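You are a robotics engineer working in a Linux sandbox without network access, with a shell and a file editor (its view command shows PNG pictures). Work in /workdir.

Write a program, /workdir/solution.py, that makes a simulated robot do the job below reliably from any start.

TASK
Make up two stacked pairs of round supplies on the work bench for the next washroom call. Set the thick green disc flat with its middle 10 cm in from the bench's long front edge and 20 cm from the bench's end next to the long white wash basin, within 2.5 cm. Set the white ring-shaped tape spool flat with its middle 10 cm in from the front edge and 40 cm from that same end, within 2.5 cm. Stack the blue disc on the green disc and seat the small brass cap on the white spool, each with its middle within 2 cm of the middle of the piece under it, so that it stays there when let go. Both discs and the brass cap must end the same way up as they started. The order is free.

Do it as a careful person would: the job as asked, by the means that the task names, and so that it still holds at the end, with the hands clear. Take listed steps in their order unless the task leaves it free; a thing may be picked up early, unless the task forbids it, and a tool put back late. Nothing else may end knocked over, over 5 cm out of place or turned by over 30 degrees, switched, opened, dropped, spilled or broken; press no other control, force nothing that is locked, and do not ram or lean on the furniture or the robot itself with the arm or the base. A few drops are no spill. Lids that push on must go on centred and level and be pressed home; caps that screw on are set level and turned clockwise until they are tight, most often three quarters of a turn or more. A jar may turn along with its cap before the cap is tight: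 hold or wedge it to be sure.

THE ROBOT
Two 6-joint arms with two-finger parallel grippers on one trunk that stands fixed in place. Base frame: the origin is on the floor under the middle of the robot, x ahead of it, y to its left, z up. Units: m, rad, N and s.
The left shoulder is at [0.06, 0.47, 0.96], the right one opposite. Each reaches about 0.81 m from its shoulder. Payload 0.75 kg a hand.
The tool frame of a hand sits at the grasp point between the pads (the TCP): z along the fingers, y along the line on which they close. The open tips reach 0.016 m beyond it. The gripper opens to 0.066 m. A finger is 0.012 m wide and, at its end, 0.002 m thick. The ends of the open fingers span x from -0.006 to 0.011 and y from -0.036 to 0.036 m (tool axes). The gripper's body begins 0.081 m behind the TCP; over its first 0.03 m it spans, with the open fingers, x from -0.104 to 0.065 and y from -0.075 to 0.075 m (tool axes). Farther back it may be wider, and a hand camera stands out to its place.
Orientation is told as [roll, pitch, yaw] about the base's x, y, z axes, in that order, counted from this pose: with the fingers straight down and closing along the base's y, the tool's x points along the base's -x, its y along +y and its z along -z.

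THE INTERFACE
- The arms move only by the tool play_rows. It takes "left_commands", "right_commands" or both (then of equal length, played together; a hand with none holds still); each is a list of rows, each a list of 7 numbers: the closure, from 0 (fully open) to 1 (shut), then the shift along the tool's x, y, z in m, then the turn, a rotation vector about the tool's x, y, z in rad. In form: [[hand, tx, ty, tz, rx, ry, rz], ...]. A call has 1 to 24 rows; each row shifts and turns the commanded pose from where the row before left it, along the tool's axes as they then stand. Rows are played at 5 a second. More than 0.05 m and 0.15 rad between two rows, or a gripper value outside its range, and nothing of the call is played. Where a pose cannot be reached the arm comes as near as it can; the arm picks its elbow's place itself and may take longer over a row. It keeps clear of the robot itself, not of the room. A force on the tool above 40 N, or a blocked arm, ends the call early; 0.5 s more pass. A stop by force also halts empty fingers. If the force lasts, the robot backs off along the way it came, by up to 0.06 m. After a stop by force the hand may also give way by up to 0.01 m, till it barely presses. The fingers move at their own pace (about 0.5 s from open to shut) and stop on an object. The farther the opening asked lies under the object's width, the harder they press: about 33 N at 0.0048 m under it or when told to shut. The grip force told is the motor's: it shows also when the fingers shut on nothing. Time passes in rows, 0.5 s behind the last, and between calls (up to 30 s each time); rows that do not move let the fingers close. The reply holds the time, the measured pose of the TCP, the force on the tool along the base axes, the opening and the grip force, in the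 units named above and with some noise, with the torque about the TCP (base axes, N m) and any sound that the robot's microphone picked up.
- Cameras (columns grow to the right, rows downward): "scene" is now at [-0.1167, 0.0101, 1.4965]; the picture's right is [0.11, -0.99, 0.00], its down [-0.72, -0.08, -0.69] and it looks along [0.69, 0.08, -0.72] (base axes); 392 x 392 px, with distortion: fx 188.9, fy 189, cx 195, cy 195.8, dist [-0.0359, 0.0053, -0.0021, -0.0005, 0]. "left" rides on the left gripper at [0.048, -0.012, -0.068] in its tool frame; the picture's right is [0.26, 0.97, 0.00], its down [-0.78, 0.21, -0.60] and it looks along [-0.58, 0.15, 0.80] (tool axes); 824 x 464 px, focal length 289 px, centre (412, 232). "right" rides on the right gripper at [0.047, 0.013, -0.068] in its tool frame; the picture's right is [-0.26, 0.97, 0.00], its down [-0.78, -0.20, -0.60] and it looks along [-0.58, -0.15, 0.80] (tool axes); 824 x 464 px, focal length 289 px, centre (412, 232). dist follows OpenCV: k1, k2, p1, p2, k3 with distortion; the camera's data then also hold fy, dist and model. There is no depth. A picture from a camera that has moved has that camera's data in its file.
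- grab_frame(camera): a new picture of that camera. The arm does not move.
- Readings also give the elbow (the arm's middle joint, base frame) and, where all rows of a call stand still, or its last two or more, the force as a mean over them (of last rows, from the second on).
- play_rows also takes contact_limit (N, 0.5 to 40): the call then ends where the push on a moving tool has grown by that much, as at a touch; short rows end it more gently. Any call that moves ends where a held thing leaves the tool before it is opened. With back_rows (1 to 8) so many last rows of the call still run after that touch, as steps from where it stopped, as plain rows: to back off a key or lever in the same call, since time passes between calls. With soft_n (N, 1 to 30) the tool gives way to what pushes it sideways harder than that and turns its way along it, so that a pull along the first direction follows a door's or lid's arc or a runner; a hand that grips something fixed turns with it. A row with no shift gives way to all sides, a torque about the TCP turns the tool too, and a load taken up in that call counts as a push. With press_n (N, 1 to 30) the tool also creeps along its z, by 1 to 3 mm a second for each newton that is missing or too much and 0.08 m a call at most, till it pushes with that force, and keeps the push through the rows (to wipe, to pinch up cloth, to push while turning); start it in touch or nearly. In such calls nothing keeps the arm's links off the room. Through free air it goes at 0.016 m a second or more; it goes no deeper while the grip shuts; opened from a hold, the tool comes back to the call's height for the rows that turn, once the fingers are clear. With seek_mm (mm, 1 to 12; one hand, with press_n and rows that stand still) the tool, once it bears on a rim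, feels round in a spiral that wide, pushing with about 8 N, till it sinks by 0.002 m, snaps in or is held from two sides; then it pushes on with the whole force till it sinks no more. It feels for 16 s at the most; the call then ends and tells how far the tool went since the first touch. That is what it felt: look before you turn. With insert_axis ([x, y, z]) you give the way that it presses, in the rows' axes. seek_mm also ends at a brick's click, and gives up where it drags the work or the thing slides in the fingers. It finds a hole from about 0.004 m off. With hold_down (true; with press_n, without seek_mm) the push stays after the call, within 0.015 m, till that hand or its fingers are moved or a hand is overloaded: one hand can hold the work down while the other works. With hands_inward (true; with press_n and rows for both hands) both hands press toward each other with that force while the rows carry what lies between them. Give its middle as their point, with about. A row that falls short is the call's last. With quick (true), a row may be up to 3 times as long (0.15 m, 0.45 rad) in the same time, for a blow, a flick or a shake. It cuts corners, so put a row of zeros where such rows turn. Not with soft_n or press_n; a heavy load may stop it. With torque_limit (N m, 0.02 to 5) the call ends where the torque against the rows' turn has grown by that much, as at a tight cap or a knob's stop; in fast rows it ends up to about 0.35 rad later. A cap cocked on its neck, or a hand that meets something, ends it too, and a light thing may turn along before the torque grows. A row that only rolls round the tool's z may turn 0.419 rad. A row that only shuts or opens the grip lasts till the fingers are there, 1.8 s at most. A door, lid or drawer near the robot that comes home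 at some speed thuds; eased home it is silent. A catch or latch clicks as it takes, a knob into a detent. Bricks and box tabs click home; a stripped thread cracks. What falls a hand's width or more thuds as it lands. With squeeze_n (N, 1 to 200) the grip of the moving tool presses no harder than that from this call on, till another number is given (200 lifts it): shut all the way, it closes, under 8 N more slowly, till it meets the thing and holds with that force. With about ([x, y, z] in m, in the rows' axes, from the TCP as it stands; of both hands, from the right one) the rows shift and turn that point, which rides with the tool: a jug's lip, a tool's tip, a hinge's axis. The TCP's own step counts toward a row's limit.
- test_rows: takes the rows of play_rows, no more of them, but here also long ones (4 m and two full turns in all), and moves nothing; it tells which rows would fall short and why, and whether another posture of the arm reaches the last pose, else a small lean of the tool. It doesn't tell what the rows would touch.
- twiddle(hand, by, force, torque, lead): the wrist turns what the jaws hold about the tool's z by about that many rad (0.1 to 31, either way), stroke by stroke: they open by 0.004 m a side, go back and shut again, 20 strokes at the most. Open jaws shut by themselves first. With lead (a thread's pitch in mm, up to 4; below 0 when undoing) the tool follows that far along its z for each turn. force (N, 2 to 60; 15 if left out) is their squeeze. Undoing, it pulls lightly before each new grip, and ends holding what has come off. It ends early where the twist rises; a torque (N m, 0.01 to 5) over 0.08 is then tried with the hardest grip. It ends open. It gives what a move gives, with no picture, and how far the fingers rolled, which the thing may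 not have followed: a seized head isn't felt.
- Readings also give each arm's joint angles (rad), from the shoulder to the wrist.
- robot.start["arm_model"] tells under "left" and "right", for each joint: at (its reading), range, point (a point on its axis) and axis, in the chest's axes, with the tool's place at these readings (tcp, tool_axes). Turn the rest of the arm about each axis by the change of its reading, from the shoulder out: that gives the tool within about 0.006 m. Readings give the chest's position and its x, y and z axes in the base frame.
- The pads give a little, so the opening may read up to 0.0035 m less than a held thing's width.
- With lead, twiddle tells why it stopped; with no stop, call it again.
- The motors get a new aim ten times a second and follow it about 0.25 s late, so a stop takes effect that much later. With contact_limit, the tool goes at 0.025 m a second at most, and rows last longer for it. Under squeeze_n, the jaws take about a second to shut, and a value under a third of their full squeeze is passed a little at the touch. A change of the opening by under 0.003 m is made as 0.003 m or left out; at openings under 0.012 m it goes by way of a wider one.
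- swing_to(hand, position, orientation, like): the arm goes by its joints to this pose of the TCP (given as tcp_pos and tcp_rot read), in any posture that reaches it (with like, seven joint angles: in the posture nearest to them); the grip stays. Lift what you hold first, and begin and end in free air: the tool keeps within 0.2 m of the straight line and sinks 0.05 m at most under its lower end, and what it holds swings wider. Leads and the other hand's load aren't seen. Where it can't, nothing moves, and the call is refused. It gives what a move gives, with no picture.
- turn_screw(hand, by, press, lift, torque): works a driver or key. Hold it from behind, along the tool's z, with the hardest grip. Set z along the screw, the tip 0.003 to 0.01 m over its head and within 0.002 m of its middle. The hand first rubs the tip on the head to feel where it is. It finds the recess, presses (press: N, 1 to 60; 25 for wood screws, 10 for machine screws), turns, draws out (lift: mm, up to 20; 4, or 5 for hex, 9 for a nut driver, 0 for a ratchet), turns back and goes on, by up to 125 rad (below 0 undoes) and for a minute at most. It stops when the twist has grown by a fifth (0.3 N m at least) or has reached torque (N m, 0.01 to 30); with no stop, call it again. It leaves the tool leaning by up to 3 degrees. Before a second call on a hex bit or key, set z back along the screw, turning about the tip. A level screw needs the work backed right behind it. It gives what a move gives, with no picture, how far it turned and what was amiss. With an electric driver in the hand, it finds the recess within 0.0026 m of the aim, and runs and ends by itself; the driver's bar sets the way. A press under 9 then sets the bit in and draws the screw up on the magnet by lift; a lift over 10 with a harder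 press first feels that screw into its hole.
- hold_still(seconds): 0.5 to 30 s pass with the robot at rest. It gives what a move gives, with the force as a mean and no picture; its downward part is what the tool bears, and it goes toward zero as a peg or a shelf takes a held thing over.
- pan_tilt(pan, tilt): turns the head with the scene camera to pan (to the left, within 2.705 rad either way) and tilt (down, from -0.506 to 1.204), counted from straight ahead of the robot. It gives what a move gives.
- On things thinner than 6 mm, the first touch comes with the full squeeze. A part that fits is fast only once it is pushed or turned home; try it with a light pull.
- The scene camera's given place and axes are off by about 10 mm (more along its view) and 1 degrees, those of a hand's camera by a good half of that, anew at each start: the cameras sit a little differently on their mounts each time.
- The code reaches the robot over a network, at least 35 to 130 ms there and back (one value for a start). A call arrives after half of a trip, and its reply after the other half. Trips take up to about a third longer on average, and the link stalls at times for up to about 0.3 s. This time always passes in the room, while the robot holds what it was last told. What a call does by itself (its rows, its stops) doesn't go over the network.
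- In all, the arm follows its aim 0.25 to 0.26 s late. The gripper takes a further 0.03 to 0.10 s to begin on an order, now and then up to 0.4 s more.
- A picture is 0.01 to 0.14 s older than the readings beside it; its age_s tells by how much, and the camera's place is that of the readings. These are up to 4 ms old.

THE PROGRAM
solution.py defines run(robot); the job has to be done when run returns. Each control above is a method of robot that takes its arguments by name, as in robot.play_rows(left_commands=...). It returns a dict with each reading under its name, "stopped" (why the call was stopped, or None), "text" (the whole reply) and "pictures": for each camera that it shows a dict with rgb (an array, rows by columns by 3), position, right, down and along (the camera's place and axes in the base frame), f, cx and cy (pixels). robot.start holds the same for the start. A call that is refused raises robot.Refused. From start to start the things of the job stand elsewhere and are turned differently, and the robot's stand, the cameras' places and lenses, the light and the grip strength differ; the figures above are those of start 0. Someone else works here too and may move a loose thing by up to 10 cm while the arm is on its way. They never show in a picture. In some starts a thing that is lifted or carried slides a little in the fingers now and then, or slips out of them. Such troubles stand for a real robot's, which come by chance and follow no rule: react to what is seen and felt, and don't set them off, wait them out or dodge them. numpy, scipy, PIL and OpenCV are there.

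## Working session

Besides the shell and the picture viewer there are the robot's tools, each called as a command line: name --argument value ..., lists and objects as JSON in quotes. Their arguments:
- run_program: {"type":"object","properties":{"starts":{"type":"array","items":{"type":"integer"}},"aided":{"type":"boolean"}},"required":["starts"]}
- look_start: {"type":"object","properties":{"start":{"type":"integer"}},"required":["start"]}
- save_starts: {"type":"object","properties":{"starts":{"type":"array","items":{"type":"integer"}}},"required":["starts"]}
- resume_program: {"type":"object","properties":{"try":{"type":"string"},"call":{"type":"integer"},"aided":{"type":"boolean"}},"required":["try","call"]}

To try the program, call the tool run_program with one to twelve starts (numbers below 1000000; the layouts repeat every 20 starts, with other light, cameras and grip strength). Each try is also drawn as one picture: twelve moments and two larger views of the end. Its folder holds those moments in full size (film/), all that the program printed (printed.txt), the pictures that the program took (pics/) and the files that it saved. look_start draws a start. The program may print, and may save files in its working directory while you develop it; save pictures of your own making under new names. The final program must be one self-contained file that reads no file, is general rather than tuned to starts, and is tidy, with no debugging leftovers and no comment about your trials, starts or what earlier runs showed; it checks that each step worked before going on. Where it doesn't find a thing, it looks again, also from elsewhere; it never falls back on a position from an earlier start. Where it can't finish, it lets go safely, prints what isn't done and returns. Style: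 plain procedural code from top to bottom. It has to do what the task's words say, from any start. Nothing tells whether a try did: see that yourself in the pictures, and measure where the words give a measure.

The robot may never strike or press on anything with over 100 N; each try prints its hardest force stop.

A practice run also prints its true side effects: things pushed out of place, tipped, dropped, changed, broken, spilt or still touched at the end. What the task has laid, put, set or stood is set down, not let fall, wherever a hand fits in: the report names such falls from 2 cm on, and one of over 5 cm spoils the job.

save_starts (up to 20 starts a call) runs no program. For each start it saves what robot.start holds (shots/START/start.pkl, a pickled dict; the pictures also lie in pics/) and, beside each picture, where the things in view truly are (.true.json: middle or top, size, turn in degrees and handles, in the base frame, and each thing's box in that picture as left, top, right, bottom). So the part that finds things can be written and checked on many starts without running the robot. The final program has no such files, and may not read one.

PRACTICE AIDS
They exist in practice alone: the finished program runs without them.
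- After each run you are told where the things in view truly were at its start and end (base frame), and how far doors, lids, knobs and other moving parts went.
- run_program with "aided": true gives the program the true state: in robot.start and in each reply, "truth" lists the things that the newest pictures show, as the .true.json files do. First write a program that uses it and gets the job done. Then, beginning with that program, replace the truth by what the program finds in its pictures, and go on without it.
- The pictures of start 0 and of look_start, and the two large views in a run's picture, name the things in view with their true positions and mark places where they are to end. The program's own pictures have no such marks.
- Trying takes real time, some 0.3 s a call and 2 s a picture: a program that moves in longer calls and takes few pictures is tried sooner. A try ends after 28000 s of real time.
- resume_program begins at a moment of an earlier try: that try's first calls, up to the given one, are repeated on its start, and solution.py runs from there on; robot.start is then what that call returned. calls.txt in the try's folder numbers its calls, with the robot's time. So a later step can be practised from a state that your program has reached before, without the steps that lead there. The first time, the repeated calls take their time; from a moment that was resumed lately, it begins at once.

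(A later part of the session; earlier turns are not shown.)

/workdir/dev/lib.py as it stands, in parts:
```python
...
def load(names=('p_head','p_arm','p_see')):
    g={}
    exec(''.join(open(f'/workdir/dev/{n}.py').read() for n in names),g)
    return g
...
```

```bash
cd /workdir; diff dev/bak6/p_arm.py dev/p_arm.py; diff dev/bak6/p_head.py dev/p_head.py; cat dev/dbg.py; cat dev/hook_far.py; cat dev/hook_resume.py; cat dev/hook_sweep.py; cat dev/build_with.sh; cat dev/an40.py; ls runs | tail -30
```

```text
123a124,143
> def stretched(arm, joints):
>     return joints[ELBOW] < arm.straight + SLIGHT_BEND
> 
> 
> def joint_steps(arm, joints, ahead):
>     """The steps from one posture to the next.
> 
>     In a stretched arm the friction of shoulder and elbow at once reads as a blow that stops the robot, so there
>     they move by turns. The shoulder rises first and sinks last, which keeps the tool over its line.
>     """
>     steps = []
>     for start, end in pairwise(np.linspace(joints, ahead, int(abs(ahead - joints)[ELBOW] / DE) + 2)):
>         if (stretched(arm, start) or stretched(arm, end)) and min(abs(end - start)[[SHOULDER, ELBOW]]) > 0.001:
>             between = (start if end[SHOULDER] < start[SHOULDER] else end).copy()
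>             between[SHOULDER] = min(start[SHOULDER], end[SHOULDER])
>             steps.append(between)
>         steps.append(end)
>     return steps if stretched(arm, joints) or stretched(arm, ahead) else [ahead]
> 
> 
139c159,160
<         path += list(np.linspace(joints, ahead, int(abs(ahead - joints)[ELBOW] / (5 * step)) + 2)[1:])
---
>         for start, end in pairwise(np.linspace(joints, ahead, int(abs(ahead - joints)[ELBOW] / (5 * step)) + 2)):
>             path += joint_steps(arm, start, end)
143c164,168
<         pull = np.clip((ahead - joints) / 0.003, -1, 1)
---
>         by_turns = stretched(arm, joints) or stretched(arm, ahead)
>         pull = np.clip((ahead - joints) / (0.001 if by_turns else 0.003), -1, 1)
>         if by_turns:
>             share = 0.5 - LOAD * np.sign((ahead - joints)[[SHOULDER, ELBOW]].sum()) / 2
>             lag[[SHOULDER, ELBOW]] = (arm.lag_rising + share * (arm.lag_falling - arm.lag_rising))[[SHOULDER, ELBOW]]
145c170
<         for wanted in ([joints, ahead] if index == 0 and len(path) > 1 else [ahead]):
---
>         for wanted in ([joints, ahead] if by_turns or index == 0 and len(path) > 1 else [ahead]):
151a177
>         rows += still_rows(arm, HOLD * by_turns)
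5c5
< from itertools import product
---
> from itertools import pairwise, product
22a23,24
> SLIGHT_BEND = 0.6
> DE,LOAD,HOLD=0.045,0.5,1


# ---- debugging wrappers
import pickle, traceback
np.set_printoptions(precision=1,suppress=True,linewidth=220)
NM={'rim block':'green','cistern tablet':'blue','thread tape spool':'spool','brass stop end':'cap'}
LOG=[];OUT=[]
def say(*a): OUT.append(' '.join(str(x) for x in a))
def _wrap():
    g=globals();o={k:g[k] for k in('move_once','look','next_plan','relax','set_opening','run','measure_bench','find_tipped','plan_righting')}
    def move_once(job,arm,target,step,trim,in_free_air=True):
        h=arm.hand;q0=joints_of(job,arm,read_pose(job.reading,h));p0=tcp_of(job,arm)
        st=o['move_once'](job,arm,target,step,trim,in_free_air);q=joints_of(job,arm,read_pose(job.reading,h))
        if q[2]<.75: say('      dq',(q-q0)[[1,2,4]]*1e3,'lag',(q-joints_of(job,arm,arm.aim))[[1,2,4]]*1e3,'rise',arm.lag_rising[[1,2,4]]*1e3,'fall',arm.lag_falling[[1,2,4]]*1e3)
        say('  %5.1f move'%job.reading['clock'],h[0],target[0]*1e3,'trim' if trim else '' if in_free_air else 'TOUCH %s'%((tcp_of(job,arm)-p0)*1e3),'err',(tcp_of(job,arm)-target[0])*1e3,'elb %.2f j4 %.1f j5 %.2f'%tuple(job.reading[h+'_joint angles'][3:6]),'F',job.reading[h+'_wrist_force'],'op',job.reading[h+'_opening'],'' if st else 'STOP '+(job.reading['stopped'] or 'short')[:170],job.reading.get('sound') or '')
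        return st
    def relax(job,arm):
        b=tcp_of(job,arm);o['relax'](job,arm);say('        relax',(tcp_of(job,arm)-b)*1e3,job.reading[arm.hand+'_wrist_force'],job.reading['stopped'] or '')
    def set_opening(job,arm,w):
        b=tcp_of(job,arm);o['set_opening'](job,arm,w);say('        opening',round(w,4),opening_of(job,arm),job.reading[arm.hand+'_grasp_force'],(tcp_of(job,arm)-b)*1e3,job.reading['stopped'] or '')
    def look(job,arm):
        gf=job.robot.grab_frame;box={}
        class R:
            def grab_frame(s,camera): box['r']=gf(camera=camera);return box['r']
        real=job.robot;job.robot=R()
        pre=pickle.dumps((arm,job.reading,job.places,job.doubts,job.last_seen,job.corner,job.along))
        try: v=o['look'](job,arm)
        finally: job.robot=real
        T={NM[t['name']]:np.r_[t['centre'][:2],t['foot_top_z'][0]] for t in box['r'].get('truth',[]) if t['name'] in NM}
        TT={NM[t['name']]:t for t in box['r'].get('truth',[]) if t['name'] in NM}
        LOG.append(dict(pre=pre,p=v.picture,T=T,TT=TT))
        s=''.join(' TILT %s %s %s'%(n,t['tilt'],t['centre']) for n,t in TT.items() if t['tilt']>3)
        for n,f in v.found.items(): s+=' |%s %s%s %.2f d%.0f'%(n,np.round(f.place*1e3).astype(int),np.round((f.place-T[n])*1e3).astype(int) if n in T else '',f.score,f.doubt*1e3)
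        if arm.held in v.found: s+=' held_at %s'%(v.tool.T@(v.found[arm.held].place-v.tcp)*1e3)
        say('        LOOK',len(LOG)-1,arm.hand[0],'tw',np.degrees(turn_vector(arm.twist)),'eye %.2f'%arm.eye_match,s)
        return v
    def measure_bench(job,arm,view):
        r=o['measure_bench'](job,arm,view);say('        bench',np.array(job.front_points).reshape(-1,3)[:,0]*1e3,np.array(job.end_points).reshape(-1,3)[:,1]*1e3,{k:v*1e3 for k,v in job.goals.items()});return r
    def next_plan(job):
        p=o['next_plan'](job)
        say('PLAN',p and (p.name,p.arm.hand,p.origin*1e3,p.target*1e3,p.support,'tilt %.0f yaw %.0f %.0f cost %.1f'%(*np.degrees([p.tilt,p.yaw_up,p.yaw_down]),p.cost)))
        return p
    def find_tipped(job,views,name):
        import time;t=time.process_time();r=o['find_tipped'](job,views,name)
        say('TIPPED?',name,r and r[0].middle*1e3,['%.0f/%.0f %.2f'%(np.degrees(np.arccos(f.axes[2,2])),np.degrees(np.arctan2(f.axes[1,2],f.axes[0,2])),f.score) for f in r],'%.1fs'%(time.process_time()-t),'truth',[(l['TT'][name]['centre'],l['TT'][name]['tilt'],l['TT'][name]['yaw']) for l in LOG[-3:] if name in l['TT']][-1:])
        return r
    def plan_righting(job,arm,name,axis):
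        p=o['plan_righting'](job,arm,name,axis)
        ty=lambda a:'tilt %.0f yaw %.0f'%(np.degrees(np.arctan2(-a[2,0],-a[2,2])),np.degrees(np.arctan2(-a[0,1],a[1,1])))
        say('RIGHTING',p and (arm.hand,'up',ty(p.grasp[1]),'down',ty(p.release[1]),p.spot*1e3,'cost %.1f'%p.cost,'lean after %.0f'%np.degrees(np.arccos((p.release[1]@p.grasp[1].T@axis)[2]))))
        return p
    def run(robot):
        try: o['run'](robot)
        finally:
            open('trace.txt','w').write('\n'.join(OUT)+'\n');pickle.dump(LOG,open('log.pkl','wb'))
    import builtins
    def pr(*a): say('PRINT',*a);builtins.print(*a)
    g.update(move_once=move_once,look=look,next_plan=next_plan,relax=relax,set_opening=set_opening,run=run,measure_bench=measure_bench,find_tipped=find_tipped,plan_righting=plan_righting,print=pr)
_wrap()

# ---- test hook: shove the blue disc far out first
_next_plan=next_plan;_st={}
def shove(job,name,dist,g):
    place=job.places[name];arm=nearest_arm(job,place);make_room(job,arm);yaw=bearing_of(arm,place)
    P=lambda p,t:grasp_pose(name,p,t,yaw)
    t0=np.radians(45 if flat_distance(place,arm.shoulder)<.72 else 52)
    move(job,arm,hover(P(place-0.033*heading(yaw),t0)))
    place=sighting(look(job,arm),name);yaw=bearing_of(arm,place)
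    set_opening(job,arm,0.026)
    move(job,arm,raised(P(place-0.033*heading(yaw),t0),0.003),tolerance=0.003,step=0.01)
    end=place+(dist-flat_distance(place,arm.shoulder))*heading(yaw)
    move(job,arm,raised(P(end-0.024*heading(yaw),np.radians(58)),0.003),tolerance=0.003,step=0.01)
    move(job,arm,raised(P(end-0.04*heading(yaw),np.radians(55)),0.06))
    set_opening(job,arm,FULL_OPENING);job.last_seen[name]=end;del job.places[name]
    p=sighting(look(job,arm),name)
    print('SHOVED to',p*1e3,'%.3f'%flat_distance(p,arm.shoulder))
def next_plan(job):
    if not _st:
        g=np.random.default_rng(SEED+int(1e4*abs(job.robot.start['left_tcp_pos'][0])))
        _st['first']=['green','spool'] if g.uniform()<.5 else []
        shove(job,'blue',g.uniform(.783,.797),g)
    for n in list(_st['first']):
        if n in job.places and not finished(job,n):
            p=plan_home(job,n)
            if p: return p
        _st['first'].remove(n)
    return _next_plan(job)

# ---- test hook: resumed try
_describe=describe_arm
def describe_arm(start,hand):
    import pickle
    arm=_describe(pickle.load(open('/workdir/shots/204/start.pkl','rb')),hand)
    arm.aim=read_pose(start,hand)
    return arm

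# ---- test hook: radial sweeps in free air
def work(job):
    global SLIGHT_BEND,DE,LOAD,HOLD
    free_hands(job)
    for arm in job.arms.values():
        make_room(job,arm)
        yaw=-.67 if arm.hand=='left' else .67
        base=np.r_[arm.shoulder[:2],0]
        P=lambda r,z:(base+r*heading(yaw)+(z+.025)*UP,tool_axes(.92,yaw))
        for var in VARS:
            SLIGHT_BEND,DE,LOAD,HOLD=var;n=[];errs=[];Fs=[];el=[]
            move(job,arm,P(.70,.98));move(job,arm,P(.70,.93));t0=job.reading['clock']
            for r,z in ((.753,.905),(.749,.925),(.71,.93),(.748,.915),(.742,.91),(.753,.905),(.71,.94)):
                ok=move_once(job,arm,P(r,z),0.01,False);n.append(int(not ok));el.append(job.reading[arm.hand+'_joint angles'][3]*100)
                errs.append((tcp_of(job,arm)-within_reach(arm,P(r,z))[0])[2]*1e3);Fs.append(np.linalg.norm(job.reading[arm.hand+'_wrist_force']))
            I=lambda a:np.round(a).astype(int)
            print(arm.hand[0],var,'stops',I(n),'t %.0f'%(job.reading['clock']-t0),'dz',I(errs),'F',I(Fs),'el',I(el))
            if sum(n):
                SLIGHT_BEND,DE,LOAD,HOLD=.6,.03,1,1
                unwind(job,arm);arm.lag_rising=np.array([-0.003, 0.010, -0.008, -0.002, 0.000, -0.002]);arm.lag_falling=np.array([0.003, 0.046, 0.015, 0.002, 0.008, 0.002])
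#!/bin/bash
cd /workdir
cat dev/p_head.py dev/p_arm.py dev/p_see.py dev/p_do.py "$@" dev/dbg.py > solution.py
python3 -c "import solution" && wc -l solution.py; rm -rf __pycache__
import re,glob,numpy as np
np.set_printoptions(precision=2,suppress=True,linewidth=200)
num=r'[-\d.]+'
def arr(s): return np.array([float(x) for x in re.findall(num,s)])
R=[]
for f in sorted(glob.glob('/workdir/runs/03*/trace.txt')):
    run=f.split('/')[-2];prev=None
    for l in open(f):
        m=re.match(r'\s+dq \[(.*?)\] lag \[(.*?)\] rise \[(.*?)\] fall \[(.*?)\]',l)
        if m: prev=[arr(x) for x in m.groups()];continue
        m=re.match(r'\s+([\d.]+) move (\w) \[(.*?)\] (.*?)err \[(.*?)\] elb (\S+) j4 (\S+) j5 (\S+) F \[(.*?)\] op (\S+) (.*)',l)
        if m:
            p=arr(m[3])+arr(m[5]);F=arr(m[9]);sh=np.array([60,470 if m[2]=='l' else -470]);u=(p[:2]-sh)/np.linalg.norm(p[:2]-sh)
            R.append(dict(run=run,h=m[2],elb=float(m[6]),F=F,Fr=F[:2]@u,stop='force' in m[11],touch='TOUCH' in m[4],lag=prev))
            prev=None
if __name__=='__main__':
    for lo in np.arange(.1,1.3,.05):
        r=[x for x in R if lo<=x['elb']<lo+.05 and not x['touch']]
        if r: print('%.2f'%lo,len(r),'stops',sum(x['stop'] for x in r),np.percentile([x['Fr'] for x in r if not x['stop']],[0,5,25,50,75,95,100]))
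    print()
    for run in sorted({x['run'] for x in R}):
        o=[]
        for h in 'lr':
            r=[-x['Fr']*np.sin(x['elb']) for x in R if x['run']==run and x['h']==h and .8<x['elb']<1.6 and not x['touch']]
            o.append('%5.1f %5.1f'%(np.percentile(r,90),np.percentile(r,10)) if len(r)>5 else ' '*11)
        print(run.ljust(14),*o,sum(x['stop'] for x in R if x['run']==run))
037_start159
037_start165
037_start168
037_start171
037_start182
038_start200
038_start201
038_start202
038_start203
038_start204
038_start205
038_start206
038_start207
038_start208
038_start209
038_start210
038_start211
039_start204
039_start208
041_start204
042_start204
043_start204
044_start204
045_start204
046_start138
046_start143
046_start204
046_start208
047_start138
047_start143
```

```bash
cd /workdir; cat dev/p_see.py
```

```text
# ---------------------------------------------------------------- pictures

def camera_rays(picture, pixels):
    """Unit rays through these pixels, in the camera's axes."""
    flat = (np.reshape(pixels, (-1, 2)) - [picture["cx"], picture["cy"]]) / picture["f"]
    rays = np.c_[flat, np.ones(len(flat))]
    return rays / np.linalg.norm(rays, axis=1)[:, None]


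def square_to_room(picture, guess, doubt, hidden=None):
    """The camera's axes, near the guess, in which the picture's straight lines run along the room's three axes."""
    grey = cv2.cvtColor(picture["rgb"], cv2.COLOR_RGB2GRAY)
    lines = cv2.createLineSegmentDetector().detect((255 * (grey / 255) ** 0.7).astype(np.uint8))[0]
    if lines is None:
        return guess
    lines = lines.reshape(-1, 4)
    length = np.hypot(*(lines[:, 2:] - lines[:, :2]).T)
    keep = length > picture["f"] / 16
    if hidden is not None:
        keep &= sample(hidden, (lines[:, :2] + lines[:, 2:]) / 2) < 0.5
    if keep.sum() < 6:
        return guess
    ends = camera_rays(picture, lines[keep, :2]), camera_rays(picture, lines[keep, 2:])
    normals, middles = np.cross(*ends), ends[0] + ends[1]
    normals /= np.linalg.norm(normals, axis=1)[:, None]
    middles /= np.linalg.norm(middles, axis=1)[:, None]
    noise = 0.003 + 0.35 / np.minimum(length[keep], 200)
    axes, each = guess, np.arange(len(noise))
    for slack in np.r_[1.5 * doubt * 0.7 ** np.arange(10), 0, 0, 0]:
        across = np.sqrt(1 - np.minimum((middles @ axes.T) ** 2, 0.98))
        errors = normals @ axes.T / across
        nearest = np.abs(errors).argmin(axis=1)
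        errors = errors[each, nearest]
        slopes = np.cross(normals @ axes.T, np.eye(3)[nearest]) / across[each, nearest][:, None]
        weights = 1 / noise ** 2 / (1 + (errors / (1.5 * noise + slack)) ** 2) ** 2
        axes = turn(-np.linalg.solve((slopes.T * weights) @ slopes + np.eye(3) / doubt ** 2,
                                     slopes.T @ (weights * errors) + turn_vector(axes @ guess.T) / doubt ** 2)) @ axes
    return axes


def blurred(image):
    return cv2.GaussianBlur(image.astype(np.float32), (0, 0), 0.7)


def sample(image, pixels):
    return ndimage.map_coordinates(image, [pixels[..., 1], pixels[..., 0]], order=1, mode="nearest")


def project(view, points):
    seen = (points - view.position) @ view.axes
    return seen[..., :2] / np.maximum(seen[..., 2:], 0.005) * view.focal + view.centre


def likeness_maps(rgb):
    """For each piece, how much each pixel looks like it, once the colour cast is taken out."""
    image = blurred(rgb)
    few = image[::4, ::4].reshape(-1, 3)
    few = few[few.mean(axis=1) >= np.median(few.mean(axis=1))]
    cast = np.median(few / (few.mean(axis=1)[:, None] + 1), axis=0)
    red, green, blue = cv2.split(image / (cast / cast.mean()))
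    return {"green": (green - np.maximum(red, blue)) / (green + 12),
            "blue": (blue - np.maximum(red, green)) / (blue + 12),
            "cap": 0.7 * np.minimum(1.5 * (green - blue), red - blue) / (np.maximum(red, green) + 12),
            "spool": np.minimum(np.minimum(red, green), blue) / (np.median(few) + 60)}


def nearest_edges(image, pixels, normals, span):
    """How far out along each normal the image falls most steeply, and by how much it falls there."""
    steps = np.arange(-span - 1.5, span + 1.51, 0.5)
    profiles = sample(image, pixels[:, None] + steps[None, :, None] * normals[:, None])
    falls = profiles[:, :-4] - profiles[:, 4:]
    steps = steps[2:-2]
    best = (falls * (1 - 0.5 * (steps / (span + 1)) ** 2))[:, 1:-1].argmax(axis=1) + 1
    before, peak, after = (falls[np.arange(len(best)), best + k] for k in (-1, 0, 1))
    fine = np.clip(0.5 * (before - after) / np.minimum(before - 2 * peak + after, -1e-6), -1, 1)
    return steps[best] + 0.5 * fine, peak


def border_points(view, corners, spacing):
    """Points along the closed line through the corners, with their outward normals in the picture."""
    pixels = project(view, corners)
    sides = np.roll(pixels, -1, axis=0) - pixels
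    lengths = np.linalg.norm(sides, axis=1) + 1e-9
    walked = np.r_[0, np.cumsum(lengths)]
    count = int(np.clip(walked[-1] / spacing, 16, 120))
    stops = (np.arange(count) + 0.5) * walked[-1] / count
    side = np.searchsorted(walked, stops) - 1
    share = ((stops - walked[side]) / lengths[side])[:, None]
    points = corners[side] * (1 - share) + np.roll(corners, -1, axis=0)[side] * share
    normals = (sides[:, ::-1] * [1, -1] / lengths[:, None])[side]
    outward = np.sign(np.sum(normals * (project(view, points) - pixels.mean(axis=0))))
    return points, normals * outward


# ---------------------------------------------------------------- the fingers in the picture

def finger_outline(side, opening, back):
    """The corners of a finger's outline as its camera sees it, from the tip to so far back (tool axes)."""
    inner = opening / 2
    return np.array([[-0.0052 - 0.33 * back, side * (inner + 0.08 * back), TIP - back],
                     [-0.0052, side * inner, TIP], [0.0052, side * inner, TIP],
                     [0.0052, side * (inner + 0.0008), TIP],
                     [0.0052 + 0.23 * back, side * (inner + 0.0008 + 0.32 * back), TIP - back]])


def tool_view(picture, eye, mount):
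    return SimpleNamespace(position=eye, axes=mount, focal=picture["f"],
                           centre=np.array([picture["cx"], picture["cy"]]))


def finger_mask(arm, picture, opening):
    """The pixels that the fingers hide, with a margin."""
    mask = np.zeros(picture["rgb"].shape[:2], np.uint8)
    view = tool_view(picture, arm.eye, arm.mount)
    for side in (-1, 1):
        corners = project(view, finger_outline(side, opening, 0.03))
        for end, root in ((0, 1), (4, 3)):
            way = corners[end] - corners[root]
            corners[end] = corners[root] + 1500 * way / np.linalg.norm(way)
        cv2.fillPoly(mask, [np.round(corners).astype(np.int32)], 1)
    margin = 9 if arm.eye_match else 61
    return cv2.dilate(mask, np.ones((margin, margin), np.uint8)).astype(np.float32)


def find_eye(arm, picture, opening):
    """Learn how the camera truly sits on the hand from where it sees the fingertips, if they show clearly."""
    dark = -np.log(blurred(picture["rgb"].mean(axis=2)) + 60)
    view = tool_view(picture, arm.eye, arm.mount)
    grid = np.mgrid[-70:71:1.5, -70:71:1.5].reshape(2, -1).T
    fingers = []
    for side in (-1, 1):
        points, normals = border_points(view, finger_outline(side, opening, 0.02), 3)
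        keep = points[:, 2] > TIP - 0.019
        points, normals = points[keep], normals[keep]
        pixels = project(view, points) + grid[:, None]
        contrast = sample(dark, pixels - 4 * normals) - sample(dark, pixels + 4 * normals)
        fingers.append((points, normals, pixels[np.minimum(contrast, 0.3).mean(axis=1).argmax()]))
    points, normals, targets = (np.vstack(part) for part in zip(*fingers))
    strength = np.ones(len(points))
    for span in (8, 6, 4, 3, 2, 2):
        shift, spin, _ = fit_shift(view, points, normals, targets, strength, span / 3, TIP * UP, UP[None])
        view.position, view.axes = turn(-spin) @ (view.position - shift), turn(-spin) @ view.axes
        pixels = project(view, points)
        offsets, fall = nearest_edges(dark, pixels, normals, span)
        targets, strength = pixels + offsets[:, None] * normals, np.clip(fall / 0.15, 0, 1)
    match = np.mean((np.abs(offsets) < 1.2) & (fall > 0.04))
    if match > max(0.88, arm.eye_match) and np.linalg.norm(view.position - arm.given_eye) < 0.03:
        arm.eye, arm.mount, arm.eye_match = view.position, view.axes, match


def fit_shift(view, points, normals, targets, strength, slack, middle, spins):
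    """The shift, and the turn about the spins through middle, that lay the points on the targets' edges."""
    ways = [*np.eye(3), *(np.cross(spin, points - middle) for spin in spins)]
    change = np.zeros(len(ways))
    for _ in range(4):
        moved = points + sum(amount * way for amount, way in zip(change, ways))
        pixels = project(view, moved)
        slopes = np.stack([np.sum((project(view, moved + 1e-5 * way) - pixels) * normals, axis=1) / 1e-5
                           for way in ways], axis=1)
        errors = np.sum((targets - pixels) * normals, axis=1)
        weights = strength / (1 + (errors / (slack if change.any() else 4 * slack)) ** 2)
        stiffness = (slopes.T * weights) @ slopes + np.diag([1e3] * 3 + [3] * len(spins))
        change += np.linalg.solve(stiffness, slopes.T @ (weights * errors))
    return change[:3], change[3:] @ spins, stiffness


# ---------------------------------------------------------------- the pieces in the picture

def hulls(view, shape, place, axes):
    """For each convex part of a shape, the corners on its silhouette."""
    found = []
    for part in shape:
        corners = place + np.vstack([circle(*ring) for ring in part]) @ axes.T
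        found.append(corners[cv2.convexHull(project(view, corners).astype(np.float32), returnPoints=False)[:, 0]])
    return found


def outline(view, name, shape, place, axes):
    """Points on the edges of a piece, with the normals that lead off it."""
    piece, parts = PIECES[name], hulls(view, shape, place, axes)
    edges = []
    for part in parts:
        points, normals = border_points(view, part, 3)
        for other in parts:
            if other is not part:
                polygon = project(view, other).astype(np.float32)
                free = [cv2.pointPolygonTest(polygon, tuple(pixel), False) < 0 for pixel in project(view, points)]
                points, normals = points[free], normals[free]
        edges.append((points, normals))
    if piece.hole:
        points, normals = border_points(view, place + circle(piece.hole, piece.height) @ axes.T, 3)
        edges.append((points, -normals))
    return [np.vstack(part) for part in zip(*edges)]


def in_sight(hidden, pixels):
    size = np.array(hidden.shape[::-1])
    return (pixels > 3).all(axis=-1) & (pixels < size - 4).all(axis=-1) & (sample(hidden, pixels) < 0.5)


def fit_piece(view, name, shape, place, lean=None):
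    """Lay a piece's outline on the picture's edges, upright or from a guessed lean. None if it does not lie on them."""
    piece, image = PIECES[name], view.maps[name]
    axes, spins = (np.eye(3), UP[None]) if lean is None else (turn(lean), np.eye(3))
    middle = place + UP * piece.height / 2
    for span in (12, 9, 7, 5, 3, 2, 1.5, 1.5):
        points, normals = outline(view, name, shape, middle - axes[:, 2] * piece.height / 2, axes)
        pixels = project(view, points)
        size = np.ptp(pixels, axis=0).max()
        shown = in_sight(view.hidden, pixels)
        if shown.mean() < 0.3 or not 8 < size < 400 or (middle - view.position) @ view.axes[:, 2] < 0.03:
            return None
        points, normals, pixels = points[shown], normals[shown], pixels[shown]
        span *= np.clip(size / 60, 0.5, 2) if span > 2 else 1
        offsets, fall = nearest_edges(image, pixels, normals, span)
        if np.median(fall) < 0.03:
            return None
        offsets -= piece.bleed
        shift, spin, stiffness = fit_shift(view, points, normals, pixels + offsets[:, None] * normals,
                                           np.clip(fall / 0.1, 0, 1), max(0.6, span / 4), middle, spins)
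        middle, axes = middle + shift, turn(np.clip(spin, -0.2, 0.2)) @ axes
    inside, outside = (sample(image, pixels + way * normals) for way in (-2, 3))
    on_edge = np.clip(fall / 0.05, 0, 1) / (1 + (offsets / (0.8 + size / 150)) ** 4)
    match = np.mean(on_edge * (inside > 0.8 * piece.cuts[0]))
    if match < 0.62 or np.median(inside - outside) < 0.15:
        return None
    place = middle - axes[:, 2] * piece.height / 2
    distance = np.linalg.norm(place - view.position)
    doubt = np.sqrt(np.linalg.eigvalsh(np.linalg.inv(stiffness)[:3, :3])[-1]) + 0.01 * distance
    return SimpleNamespace(view=view, place=place, middle=middle, axes=axes, shape=shape, doubt=doubt,
                           distance=distance, score=match * shown.mean() ** (0.3 if size > 50 else 1))


def blob_places(view, name):
    """Where a piece would have to be to make each patch of its colour."""
    piece = PIECES[name]
    for cut in piece.cuts:
        patches = ((view.maps[name] > cut) & (view.hidden < 0.5)).astype(np.uint8)
        for contour in cv2.findContours(patches, cv2.RETR_LIST, cv2.CHAIN_APPROX_NONE)[0]:
            hull = cv2.convexHull(contour)
            moments = cv2.moments(hull)
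            if moments["m00"] < 60 or cv2.contourArea(contour) < 0.6 * moments["m00"]:
                continue
            ray = camera_rays(view.picture, [moments["m10"] / moments["m00"], moments["m01"] / moments["m00"]])[0]
            solid_angle = (moments["m00"] + len(contour) / 2) * ray[2] ** 3 / view.focal ** 2
            ray = view.axes @ ray
            heights = [ring[1] for part in piece.shapes[0] for ring in part]
            face = np.pi * piece.width ** 2 / 4 * -ray[2] + piece.width * np.ptp(heights) * np.hypot(*ray[:2])
            if ray[2] < -0.15:
                yield view.position + ray * np.sqrt(face / solid_angle) - UP * (min(heights) + max(heights)) / 2


def on_the_bench(job, view, place, slack):
    """Whether a piece might stand here, as far as the bench is known."""
    low, high = (0.7, 1.0) if view.level is None else (view.level, view.level + PIECES["green"].height)
    if job.corner is not None:
        along, inward = bench_axes(job) @ (place - job.corner)
        if min(along, inward) < -slack or inward > 0.3 + slack:
            return False
    return low - slack < place[2] < high + slack and 0.4 < place[0] < 0.85


def likely(job, view, name, place, slack):
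    return np.linalg.norm(place - view.tcp) < 0.04 if name == view.held else on_the_bench(job, view, place, slack)


def first_guesses(job, view, name, expected):
    """Where to try a piece's outline: where it is expected and on the patches of its colour."""
    guesses = []
    for guess in [*expected, *blob_places(view, name)]:
        distance = np.linalg.norm(guess - view.position)
        fresh = all(np.linalg.norm(guess - old) > 0.03 * distance for old in guesses)
        if fresh and likely(job, view, name, guess, 0.01 + 0.15 * distance):
            guesses.append(guess)
    return guesses


def find_piece(job, view, name, expected):
    """The best fit for an upright piece, or None. Less is asked of a fit where the piece is expected."""
    fits = []
    for guess, shape in product(first_guesses(job, view, name, expected), PIECES[name].shapes):
        fit = fit_piece(view, name, shape, guess)
        if fit:
            known = any(np.linalg.norm(fit.place - place) < 0.02 for place in expected)
            if (known or fit.score > 0.75) and likely(job, view, name, fit.place, 0.012 + 0.01 * known + 2 * fit.doubt):
                fits.append(fit)
    return max(fits, key=lambda fit: fit.score, default=None)


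def find_tipped(job, views, name):
    """The best fits for a piece at any lean that agree with each other, one from each view at most."""
    leans = [np.zeros(3)] + [lean * heading(yaw) for lean in PIECES[name].leans for yaw in np.arange(8) * np.pi / 4]
    found = []
    for view in views:
        view.hidden = view.fingers
        guesses = [guess for guess in first_guesses(job, view, name, [job.last_seen[name]])
                   if flat_distance(guess, job.last_seen[name]) < 0.25]
        fits = [fit_piece(view, name, shape, guess, lean)
                for guess, shape, lean in product(guesses, PIECES[name].shapes, leans)]
        found.append(sorted(filter(None, fits), key=lambda fit: -fit.score))
    groups = []
    for fit in sum(found, []):
        alike = [[other for other in fits if other.axes[:, 2] @ fit.axes[:, 2] > 0.94
                  and np.linalg.norm(other.middle - fit.middle) < 0.012] for fits in found]
        groups.append([fits[0] for fits in alike if fits])
    return max(groups, key=lambda group: sum(fit.score for fit in group), default=[])


def top_side(name, fit):
    """The way a disc's top faces, by whether the dark rim of its dimple shows. The longer, the surer."""
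    piece, view, axis = PIECES[name], fit.view, fit.axes[:, 2]
    facing = axis @ (view.position - fit.middle) / fit.distance
    rings = [circle(share * piece.radius, np.sign(facing) * piece.height / 2) for share in np.arange(0.1, 0.66, 0.025)]
    pixels = project(view, fit.middle + np.array(rings) @ fit.axes.T)
    if not piece.dimpled or abs(facing) < 0.35 or not in_sight(view.fingers, pixels).all():
        return np.zeros(3)
    light = np.log(sample(blurred(view.picture["rgb"].max(axis=2)), pixels) + 10)
    grooves = (np.minimum(light[:-10], light[10:]) - light[5:-5]).max(axis=0)
    return (np.percentile(grooves, 80) - 0.04) * np.sign(facing) * axis


def follow_tipped(job, view, name, axis):
    """Correct the place of a tipped piece with a known axis by this view, if it shows there."""
    place, half = job.places[name], UP * PIECES[name].height / 2
    lean = np.arccos(axis[2]) * heading(np.arctan2(axis[1], axis[0]) + np.pi / 2)
    fits = [fit_piece(view, name, shape, guess, lean)
            for guess in first_guesses(job, view, name, [place]) for shape in PIECES[name].shapes]
    fits = [fit for fit in fits if fit and np.linalg.norm(fit.middle - half - place) < 0.015]
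    if fits:
        job.places[name] = max(fits, key=lambda fit: fit.score).middle - half


def shows_colour(view, name, place):
    """Whether what can be seen of a piece's top at this place has its colour."""
    piece = PIECES[name]
    pixels = project(view, place + circle(0.75 * piece.radius, piece.height))
    pixels = pixels[in_sight(view.hidden, pixels)]
    return len(pixels) > 0 and np.median(sample(view.maps[name], pixels)) > piece.cuts[0]


def settle(job, view, name, fit):
    """Move a fit along the line of sight toward the level that the piece rests on, as far as that is surer."""
    ray = (fit.place - view.position) / fit.distance
    on_bench = rest = fit.place + ray * (view.level - fit.place[2]) / ray[2]
    for other, place in job.places.items():
        on_top = on_bench + ray * PIECES[other].height / ray[2]
        beside = flat_distance(place, on_bench) > PIECES[other].radius + PIECES[name].radius
        higher = fit.place[2] > view.level + PIECES[other].height / 2
        fits_on = PIECES[other].width > PIECES[name].width and flat_distance(place, on_top) < PIECES[other].radius
        if fits_on and (higher or not beside):
            rest = on_top
    share = fit.doubt ** 2 / (fit.doubt ** 2 + (0.004 / ray[2]) ** 2)
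    fit.place = fit.place + share * (rest - fit.place)
    fit.doubt = fit.doubt * np.sqrt(1 - share) + 0.01 * fit.distance


def take_view(job, arm):
    """A new picture from a hand's camera, with the true pose of that camera and of the tool."""
    picture = job.robot.grab_frame(camera=arm.hand)["pictures"][arm.hand]
    axes = camera_axes(picture) @ arm.given_mount.T
    tcp = np.array(picture["position"]) - axes @ arm.given_eye
    if arm.eye_match < 0.98 and arm.closure == 0:
        find_eye(arm, picture, opening_of(job, arm))
    hidden = finger_mask(arm, picture, opening_of(job, arm))
    true_axes = square_to_room(picture, arm.twist @ axes @ arm.mount, arm.twist_doubt, hidden) @ arm.mount.T
    arm.twist, arm.twist_doubt = true_axes @ axes.T, 0.02
    view = tool_view(picture, tcp + true_axes @ arm.eye, true_axes @ arm.mount)
    view.picture, view.maps, view.fingers, view.hidden = picture, likeness_maps(picture["rgb"]), hidden, hidden.copy()
    view.tcp, view.tool, view.held, view.level = tcp, true_axes, arm.held, arm.level
    return view


def look(job, arm):
    """Take a view and find the pieces in it. Their known places give way to sharper or clearly different ones."""
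    view = take_view(job, arm)
    view.found = {}
    for name in sorted(PIECES, key=lambda name: name != arm.held):
        expected = [job.last_seen[name]] if name in job.last_seen else []
        fit = find_piece(job, view, name, [view.tcp + view.tool @ arm.held_at] if name == arm.held else expected)
        if fit:
            view.found[name] = fit
            for hull in hulls(view, fit.shape, fit.place, fit.axes):
                corners = np.round(project(view, hull)).astype(np.int32)
                cv2.fillPoly(view.hidden, [corners], 1)
                cv2.polylines(view.hidden, [corners], True, 1, 7)
    standing = {name: fit for name, fit in view.found.items() if name != arm.held}
    if arm.level is None:
        heights = [fit.place[2] for name, fit in standing.items() if name != "cap"]
        if not heights:
            return view
        view.level = arm.level = float(np.median(heights))
    for name, fit in reversed(standing.items()):
        settle(job, view, name, fit)
        if (name not in job.places or fit.doubt < job.doubts[name] + 0.002
                or fit.doubt < 0.008 and flat_distance(fit.place, job.places[name]) > 0.004 + 2.5 * fit.doubt):
            job.places[name], job.last_seen[name], job.doubts[name] = fit.place, fit.place, fit.doubt
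    return view


# ---------------------------------------------------------------- the bench in the picture

def bench_axes(job):
    """The ways along the bench's front edge, away from the basin, and inward from that edge."""
    return np.array([job.along, np.cross(job.along, UP)])


def find_edge(view, start, outward, stretch):
    """Sweep the stretch outward from a start on the bench's top. Lists where it first lies along an edge, if at all."""
    steps = np.arange(0, 0.45, 0.001)
    pixels = project(view, start + steps[:, None, None] * outward + np.linspace(0, 1, 60)[:, None] * stretch)
    image = np.log(cv2.GaussianBlur(view.picture["rgb"].astype(np.float32), (0, 0), 0.8) + 20)
    colours = np.stack([sample(channel, pixels) for channel in cv2.split(image)], axis=-1)
    shown = in_sight(view.hidden, pixels)
    strengths = [np.percentile(np.abs(far - near)[both].max(axis=1), 40) if both.sum() >= 15 else 0.0
                 for near, far, both in zip(colours, colours[4:], shown[:-4] & shown[4:])]
    for index, strength in enumerate(strengths[:-4]):
        if strength > 0.12 and strength >= max(strengths[index:index + 4]):
            return [start + steps[index + 2] * outward + stretch / 2]
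    return []


def agreeing(points, inward):
    """The most edge points that lie on one edge; of equally many, the innermost."""
    groups = [[other for other in points if abs((other - point) @ inward) < 0.015]
              for point in sorted(points, key=lambda point: -point @ inward)]
    return np.array(max(groups, key=len, default=[]))


def measure_bench(job, arm, view):
    """Set the goals by the bench's front edge and its end as seen so far. Tells whether two views agree on each."""
    if view.level is None or not job.places:
        return False
    xs, ys, _ = np.array(list(job.places.values())).T
    beside = np.clip(view.position[1], ys.min(), max(ys.min(), ys.max() - 0.15))
    job.front_points += find_edge(view, np.array([xs.min(), beside, view.level]), -AHEAD, 0.15 * LEFT)
    fronts = agreeing(job.front_points, AHEAD)
    if not len(fronts):
        return False
    middle = fronts.mean(axis=0)
    if arm.hand == "right":
        job.end_points += find_edge(view, np.array([middle[0] + 0.012, ys.min(), view.level]), -LEFT, 0.1 * AHEAD)
    ends = agreeing(job.end_points, LEFT)
    if not len(ends):
        return False
    offsets = fronts - middle
    job.along = LEFT + AHEAD * (offsets[:, 0] @ offsets[:, 1]) / (offsets[:, 1] @ offsets[:, 1] + 0.02)
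    job.along /= np.linalg.norm(job.along)
    job.corner = middle + job.along * (job.along @ (ends.mean(axis=0) - middle))
    job.goals = {lower: job.corner + [from_end, FROM_FRONT] @ bench_axes(job) for lower, _, from_end in STACKS}
    return min(len(fronts), len(ends)) >= 2
```

```bash
cd /workdir; cp dev/p_arm.py /tmp/p_arm_zig.py; cp dev/p_head.py /tmp/p_head_zig.py; cp dev/bak6/p_arm.py dev/bak6/p_head.py dev/; cat > dev/an41.py <<'E'
import re,glob,numpy as np
np.set_printoptions(precision=3,suppress=True,linewidth=200)
D=[]
for f in sorted(glob.glob('/workdir/runs/03[679]*/trace.txt')+glob.glob('/workdir/runs/02*/trace.txt')):
    run=f.split('/')[-2];t=open(f).read()
    if 'SHOVED' in t: continue
    for m in re.finditer(r"PLAN \('(\w+)', '(\w+)', array\(\[(.*?)\]\), array\(\[(.*?)\]\), (\S+), 'tilt (\S+) yaw (\S+) (\S+) cost (\S+)'",t):
        o=np.array(eval(m[3]));sh=np.array([60,470 if m[2]=='left' else -470])
        D.append((np.linalg.norm(o[:2]-sh),run,m[1],m[2],o,m[6],m[9],t.count('STOP')))
D.sort(key=lambda d:-d[0])
for d in D[:45]: print('%.0f'%d[0],*d[1:])
print(len(D))
E
python3 dev/an41.py; grep -n "PLAN\|STOP\|PRINT" runs/039_start208/trace.txt | cut -c1-260 | head -40
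```

```text
790 023_start4 blue left [707.5  17.3 859.7] 60 37.8 0
785 023_start13 blue left [686.3  -3.4 864.7] 60 23.1 2
776 021_start9 blue left [677.4  -0.9 866.9] 55 15.8 0
774 023_start7 blue left [603.3 -80.8 857.1] 60 16.0 0
764 023_start8 blue left [657.9  -5.2 864.3] 50 11.8 0
759 036_start148 blue right [660.3  -5.2 866.6] 50 12.3 3
757 039_start208 blue right [656.7  -3.7 868.6] 50 12.0 0
757 037_start168 blue right [656.7  -4.7 867.6] 55 11.8 2
750 021_start1 blue left [607.3 -43.2 857.6] 50 10.2 6
750 022_start1 blue left [606.9 -43.4 858.1] 50 10.1 0
746 022_start9 blue left [661.7  28.9 868.3] 50 9.1 0
744 036_start151 blue left [675.2  52.3 867.4] 50 8.5 1
743 037_start171 blue left [674.3  52.6 867.9] 50 8.5 0
742 036_start149 blue left [658.1  30.3 869.8] 50 8.4 0
741 023_start11 blue left [675.5  57.9 866.5] 45 8.1 4
740 021_start9 blue left [655.1  29.5 865.9] 45 7.7 0
739 021_start1 blue right [693.2 -89.9 859.5] 45 14.3 6
736 023_start3 green left [585.8 -45.6 862. ] 50 7.7 1
735 023_start11 blue right [571.4  57.6 859.4] 50 7.7 4
733 037_start157 blue right [655.5 -42.  864.5] 45 6.9 0
732 021_start12 blue right [642.4 -26.5 865.1] 40 9.0 1
730 021_start3 blue right [688.4 -99.2 863.2] 50 8.5 1
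730 023_start11 blue left [608.2 -11.4 867.9] 45 7.7 4
721 023_start3 blue right [594.7  14.4 858.1] 50 9.7 1
721 039_start208 blue left [664.4  77.  862.9] 45 5.4 0
721 021_start0 blue right [549.5  58.7 868. ] 45 5.6 0
720 037_start157 blue right [ 681.2 -106.6  862.8] 45 5.1 0
720 021_start0 blue right [ 679.6 -104.2  864.7] 50 7.1 0
717 023_start11 blue left [604.9   3.3 861.2] 45 7.3 4
717 039_start204 blue left [621.5  24.  864.1] 45 5.1 0
716 036_start151 blue left [636.6  45.5 864.6] 40 4.6 1
715 036_start144 blue left [620.   25.2 864. ] 45 4.8 0
714 023_start4 blue left [618.4  24.4 869.8] 45 4.9 0
712 021_start9 blue right [548.3  48.2 864.7] 40 4.2 0
711 020_start2 cap right [592.5   1.3 863.1] 45 8.0 0
711 020_start10 cap right [577.9  16.5 861. ] 45 4.6 0
710 022_start9 blue right [547.8  45.3 864.3] 40 3.8 0
709 023_start3 blue left [600.3  11.1 862.7] 55 11.9 1
708 023_start3 green right [571.2  19.6 861. ] 40 4.4 1
707 037_start155 blue right [574.2  15.  859.5] 40 4.2 0
706 023_start13 blue right [548.6  40.1 862.9] 45 4.4 2
706 023_start11 blue right [551.1  36.6 860. ] 40 3.9 4
706 022_start3 blue right [550.2  37.4 859.8] 40 4.1 2
705 037_start153 blue right [549.4  37.2 863.7] 40 3.7 0
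705 036_start145 green right [ 687.2 -149.   866.3] 40 3.3 0
284
20:PLAN ('blue', 'right', array([656.7,  -3.7, 868.6]), array([547.5, -30.5, 867.2]), None, 'tilt 50 yaw 38 27 cost 12.0')
31:PLAN ('blue', 'left', array([664.4,  77. , 862.9]), array([547.5, -30.5, 867.2]), None, 'tilt 45 yaw -33 -46 cost 5.4')
56:PLAN ('green', 'right', array([ 650.6, -201.4,  863.2]), array([ 602.4, -110.6,  867.2]), None, 'tilt 30 yaw 24 34 cost 0.7')
79:PLAN ('spool', 'left', array([583.6, 257.5, 866.5]), array([602.8,  89.4, 867.2]), None, 'tilt 30 yaw -22 -35 cost 1.1')
105:PLAN ('blue', 'right', array([552.3, -30.1, 862.7]), array([ 602.7, -109.9,  884.3]), 'green', 'tilt 30 yaw 42 34 cost 1.1')
129:PLAN ('cap', 'left', array([570.9, 139.9, 861.1]), array([605.2,  89.2, 878.4]), 'spool', 'tilt 30 yaw -33 -35 cost 1.4')
156:PLAN None
175:PRINT Both stacks are in place.
```

```bash
cd /workdir; python3 - <<'E'
import glob,json,numpy as np
for s in range(20):
    fs=glob.glob(f'shots/{s}/pics/*scene.true.json')
    if not fs: print(s,'none');continue
    T=json.load(open(fs[0]));T=T if isinstance(T,list) else T.get('things',T)
    o=[]
    for t in T:
        if t['name'] in('rim block','cistern tablet','thread tape spool','brass stop end'):
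            c=np.array(t['centre']);d=min(np.hypot(c[0]-.06,c[1]-y) for y in(.47,-.47));o.append('%s %.3f,%.3f d%.0f'%(t['name'][:3],c[0],c[1],d*1e3))
    print(s,*o,sep=' | ')
E
```

```text
0 | rim 0.563,-0.231 d557 | thr 0.592,0.421 d534 | cis 0.615,0.074 d682 | bra 0.582,0.268 d560
1 | rim 0.635,-0.219 d627 | thr 0.578,0.376 d526 | cis 0.603,-0.042 d691 | bra 0.603,0.239 d590
2 | rim 0.653,-0.339 d607 | thr 0.581,0.205 d585 | cis 0.530,-0.207 d539 | bra 0.552,0.092 d620
3 | rim 0.645,-0.182 d652 | thr 0.553,0.407 d497 | cis 0.600,0.073 d670 | bra 0.549,0.272 d528
4 | rim 0.530,-0.173 d556 | thr 0.563,0.418 d506 | cis 0.617,0.024 d714 | bra 0.583,0.311 d547
5 | rim 0.687,-0.150 d704 | thr 0.584,0.247 d569 | cis 0.530,0.001 d664 | bra 0.565,0.164 d590
6 | rim 0.651,-0.147 d674 | thr 0.572,0.341 d528 | cis 0.535,0.161 d567 | bra 0.550,0.276 d527
7 | rim 0.580,-0.254 d563 | thr 0.615,0.332 d572 | cis 0.528,0.009 d657 | bra 0.587,0.157 d613
8 | rim 0.646,-0.194 d648 | thr 0.583,0.262 d563 | cis 0.660,-0.005 d759 | bra 0.568,0.144 d604
9 | rim 0.602,-0.168 d620 | thr 0.562,0.294 d532 | cis 0.664,0.030 d747 | bra 0.560,0.229 d555
10 | rim 0.629,-0.309 d591 | thr 0.553,0.171 d577 | cis 0.639,-0.082 d697 | bra 0.564,0.099 d626
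11 | rim 0.536,-0.174 d561 | thr 0.577,0.373 d526 | cis 0.678,0.056 d744 | bra 0.570,0.280 d544
12 | rim 0.533,-0.206 d542 | thr 0.557,0.353 d511 | cis 0.601,-0.048 d686 | bra 0.574,0.202 d580
13 | rim 0.600,-0.166 d620 | thr 0.569,0.253 d553 | cis 0.549,0.029 d658 | bra 0.552,0.140 d592
14 | rim 0.650,-0.179 d658 | thr 0.543,0.266 d524 | cis 0.575,-0.022 d683 | bra 0.533,0.189 d550
15 | rim 0.558,-0.205 d564 | thr 0.551,0.333 d510 | cis 0.570,0.020 d680 | bra 0.545,0.166 d572
16 | rim 0.559,-0.250 d545 | thr 0.552,0.200 d561 | cis 0.531,-0.028 d646 | bra 0.556,0.146 d592
17 | rim 0.642,-0.261 d618 | thr 0.552,0.288 d525 | cis 0.656,-0.046 d731 | bra 0.546,0.135 d590
18 | rim 0.645,-0.162 d661 | thr 0.569,0.359 d521 | cis 0.613,0.056 d691 | bra 0.542,0.271 d521
19 | rim 0.533,-0.165 d563 | thr 0.535,0.321 d498 | cis 0.524,-0.062 d618 | bra 0.550,0.210 d555
```

```bash
cd /workdir; cat dev/ed.py; cat runs/038_start204/printed.txt | head -30; sed -n 28,75p runs/038_start204/calls.txt | cut -c1-220
```

```text
def sub(f,*pairs):
    s=open(f).read()
    for a,b in pairs:
        assert s.count(a)==1,(a,s.count(a))
        s=s.replace(a,b)
    open(f,'w').write(s)
def between(f,a,b,new):
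    s=open(f).read();i=s.index(a);j=s.index(b,i) if b else len(s)
    open(f,'w').write(s[:i]+new+s[j:])
Note: the right hand stays 0.070 m off its way.
Note: the right hand stays 0.037 m off its way.
Note: the right hand stays 0.060 m off its way.
Note: the right hand stays 0.043 m off its way.
Note: the left hand stays 0.048 m off its way.
Note: the right hand stays 0.059 m off its way.
Note: the right hand stays 0.030 m off its way.
Note: the right hand stays 0.031 m off its way.
Note: the right hand stays 0.038 m off its way.
Note: the right hand stays 0.041 m off its way.
Note: the right hand stays 0.034 m off its way.
Note: the right hand stays 0.051 m off its way.
Not in place: brass cap, blue disc, white spool, green disc.
28 61.8 s play_rows
29 62.0 s grab_frame
30 65.3 s play_rows
31 66.4 s play_rows
32 66.6 s grab_frame
33 69.0 s play_rows
34 70.6 s play_rows
35 72.1 s play_rows
36 74.4 s play_rows
37 76.2 s play_rows
38 78.1 s play_rows
39 79.7 s play_rows
40 81.9 s play_rows
41 84.1 s swing_to
42 85.5 s play_rows
43 88.0 s play_rows
44 88.1 s grab_frame
45 91.2 s play_rows
46 93.9 s play_rows
47 94.0 s grab_frame
48 97.2 s play_rows
49 100.8 s play_rows
50 101.0 s grab_frame
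51 104.8 s play_rows
52 104.9 s grab_frame
53 109.1 s play_rows
54 109.2 s grab_frame
55 112.2 s play_rows
56 113.2 s play_rows
57 113.4 s grab_frame
58 121.2 s play_rows
59 126.5 s play_rows
60 127.9 s play_rows
61 128.0 s grab_frame
62 131.3 s play_rows
63 131.4 s grab_frame
64 133.7 s play_rows
65 135.4 s play_rows
66 137.7 s play_rows
67 139.4 s play_rows
68 141.7 s play_rows
69 143.9 s play_rows
70 145.3 s play_rows
71 147.8 s play_rows
72 150.0 s swing_to
73 151.4 s play_rows
74 153.7 s play_rows
75 153.8 s grab_frame
```

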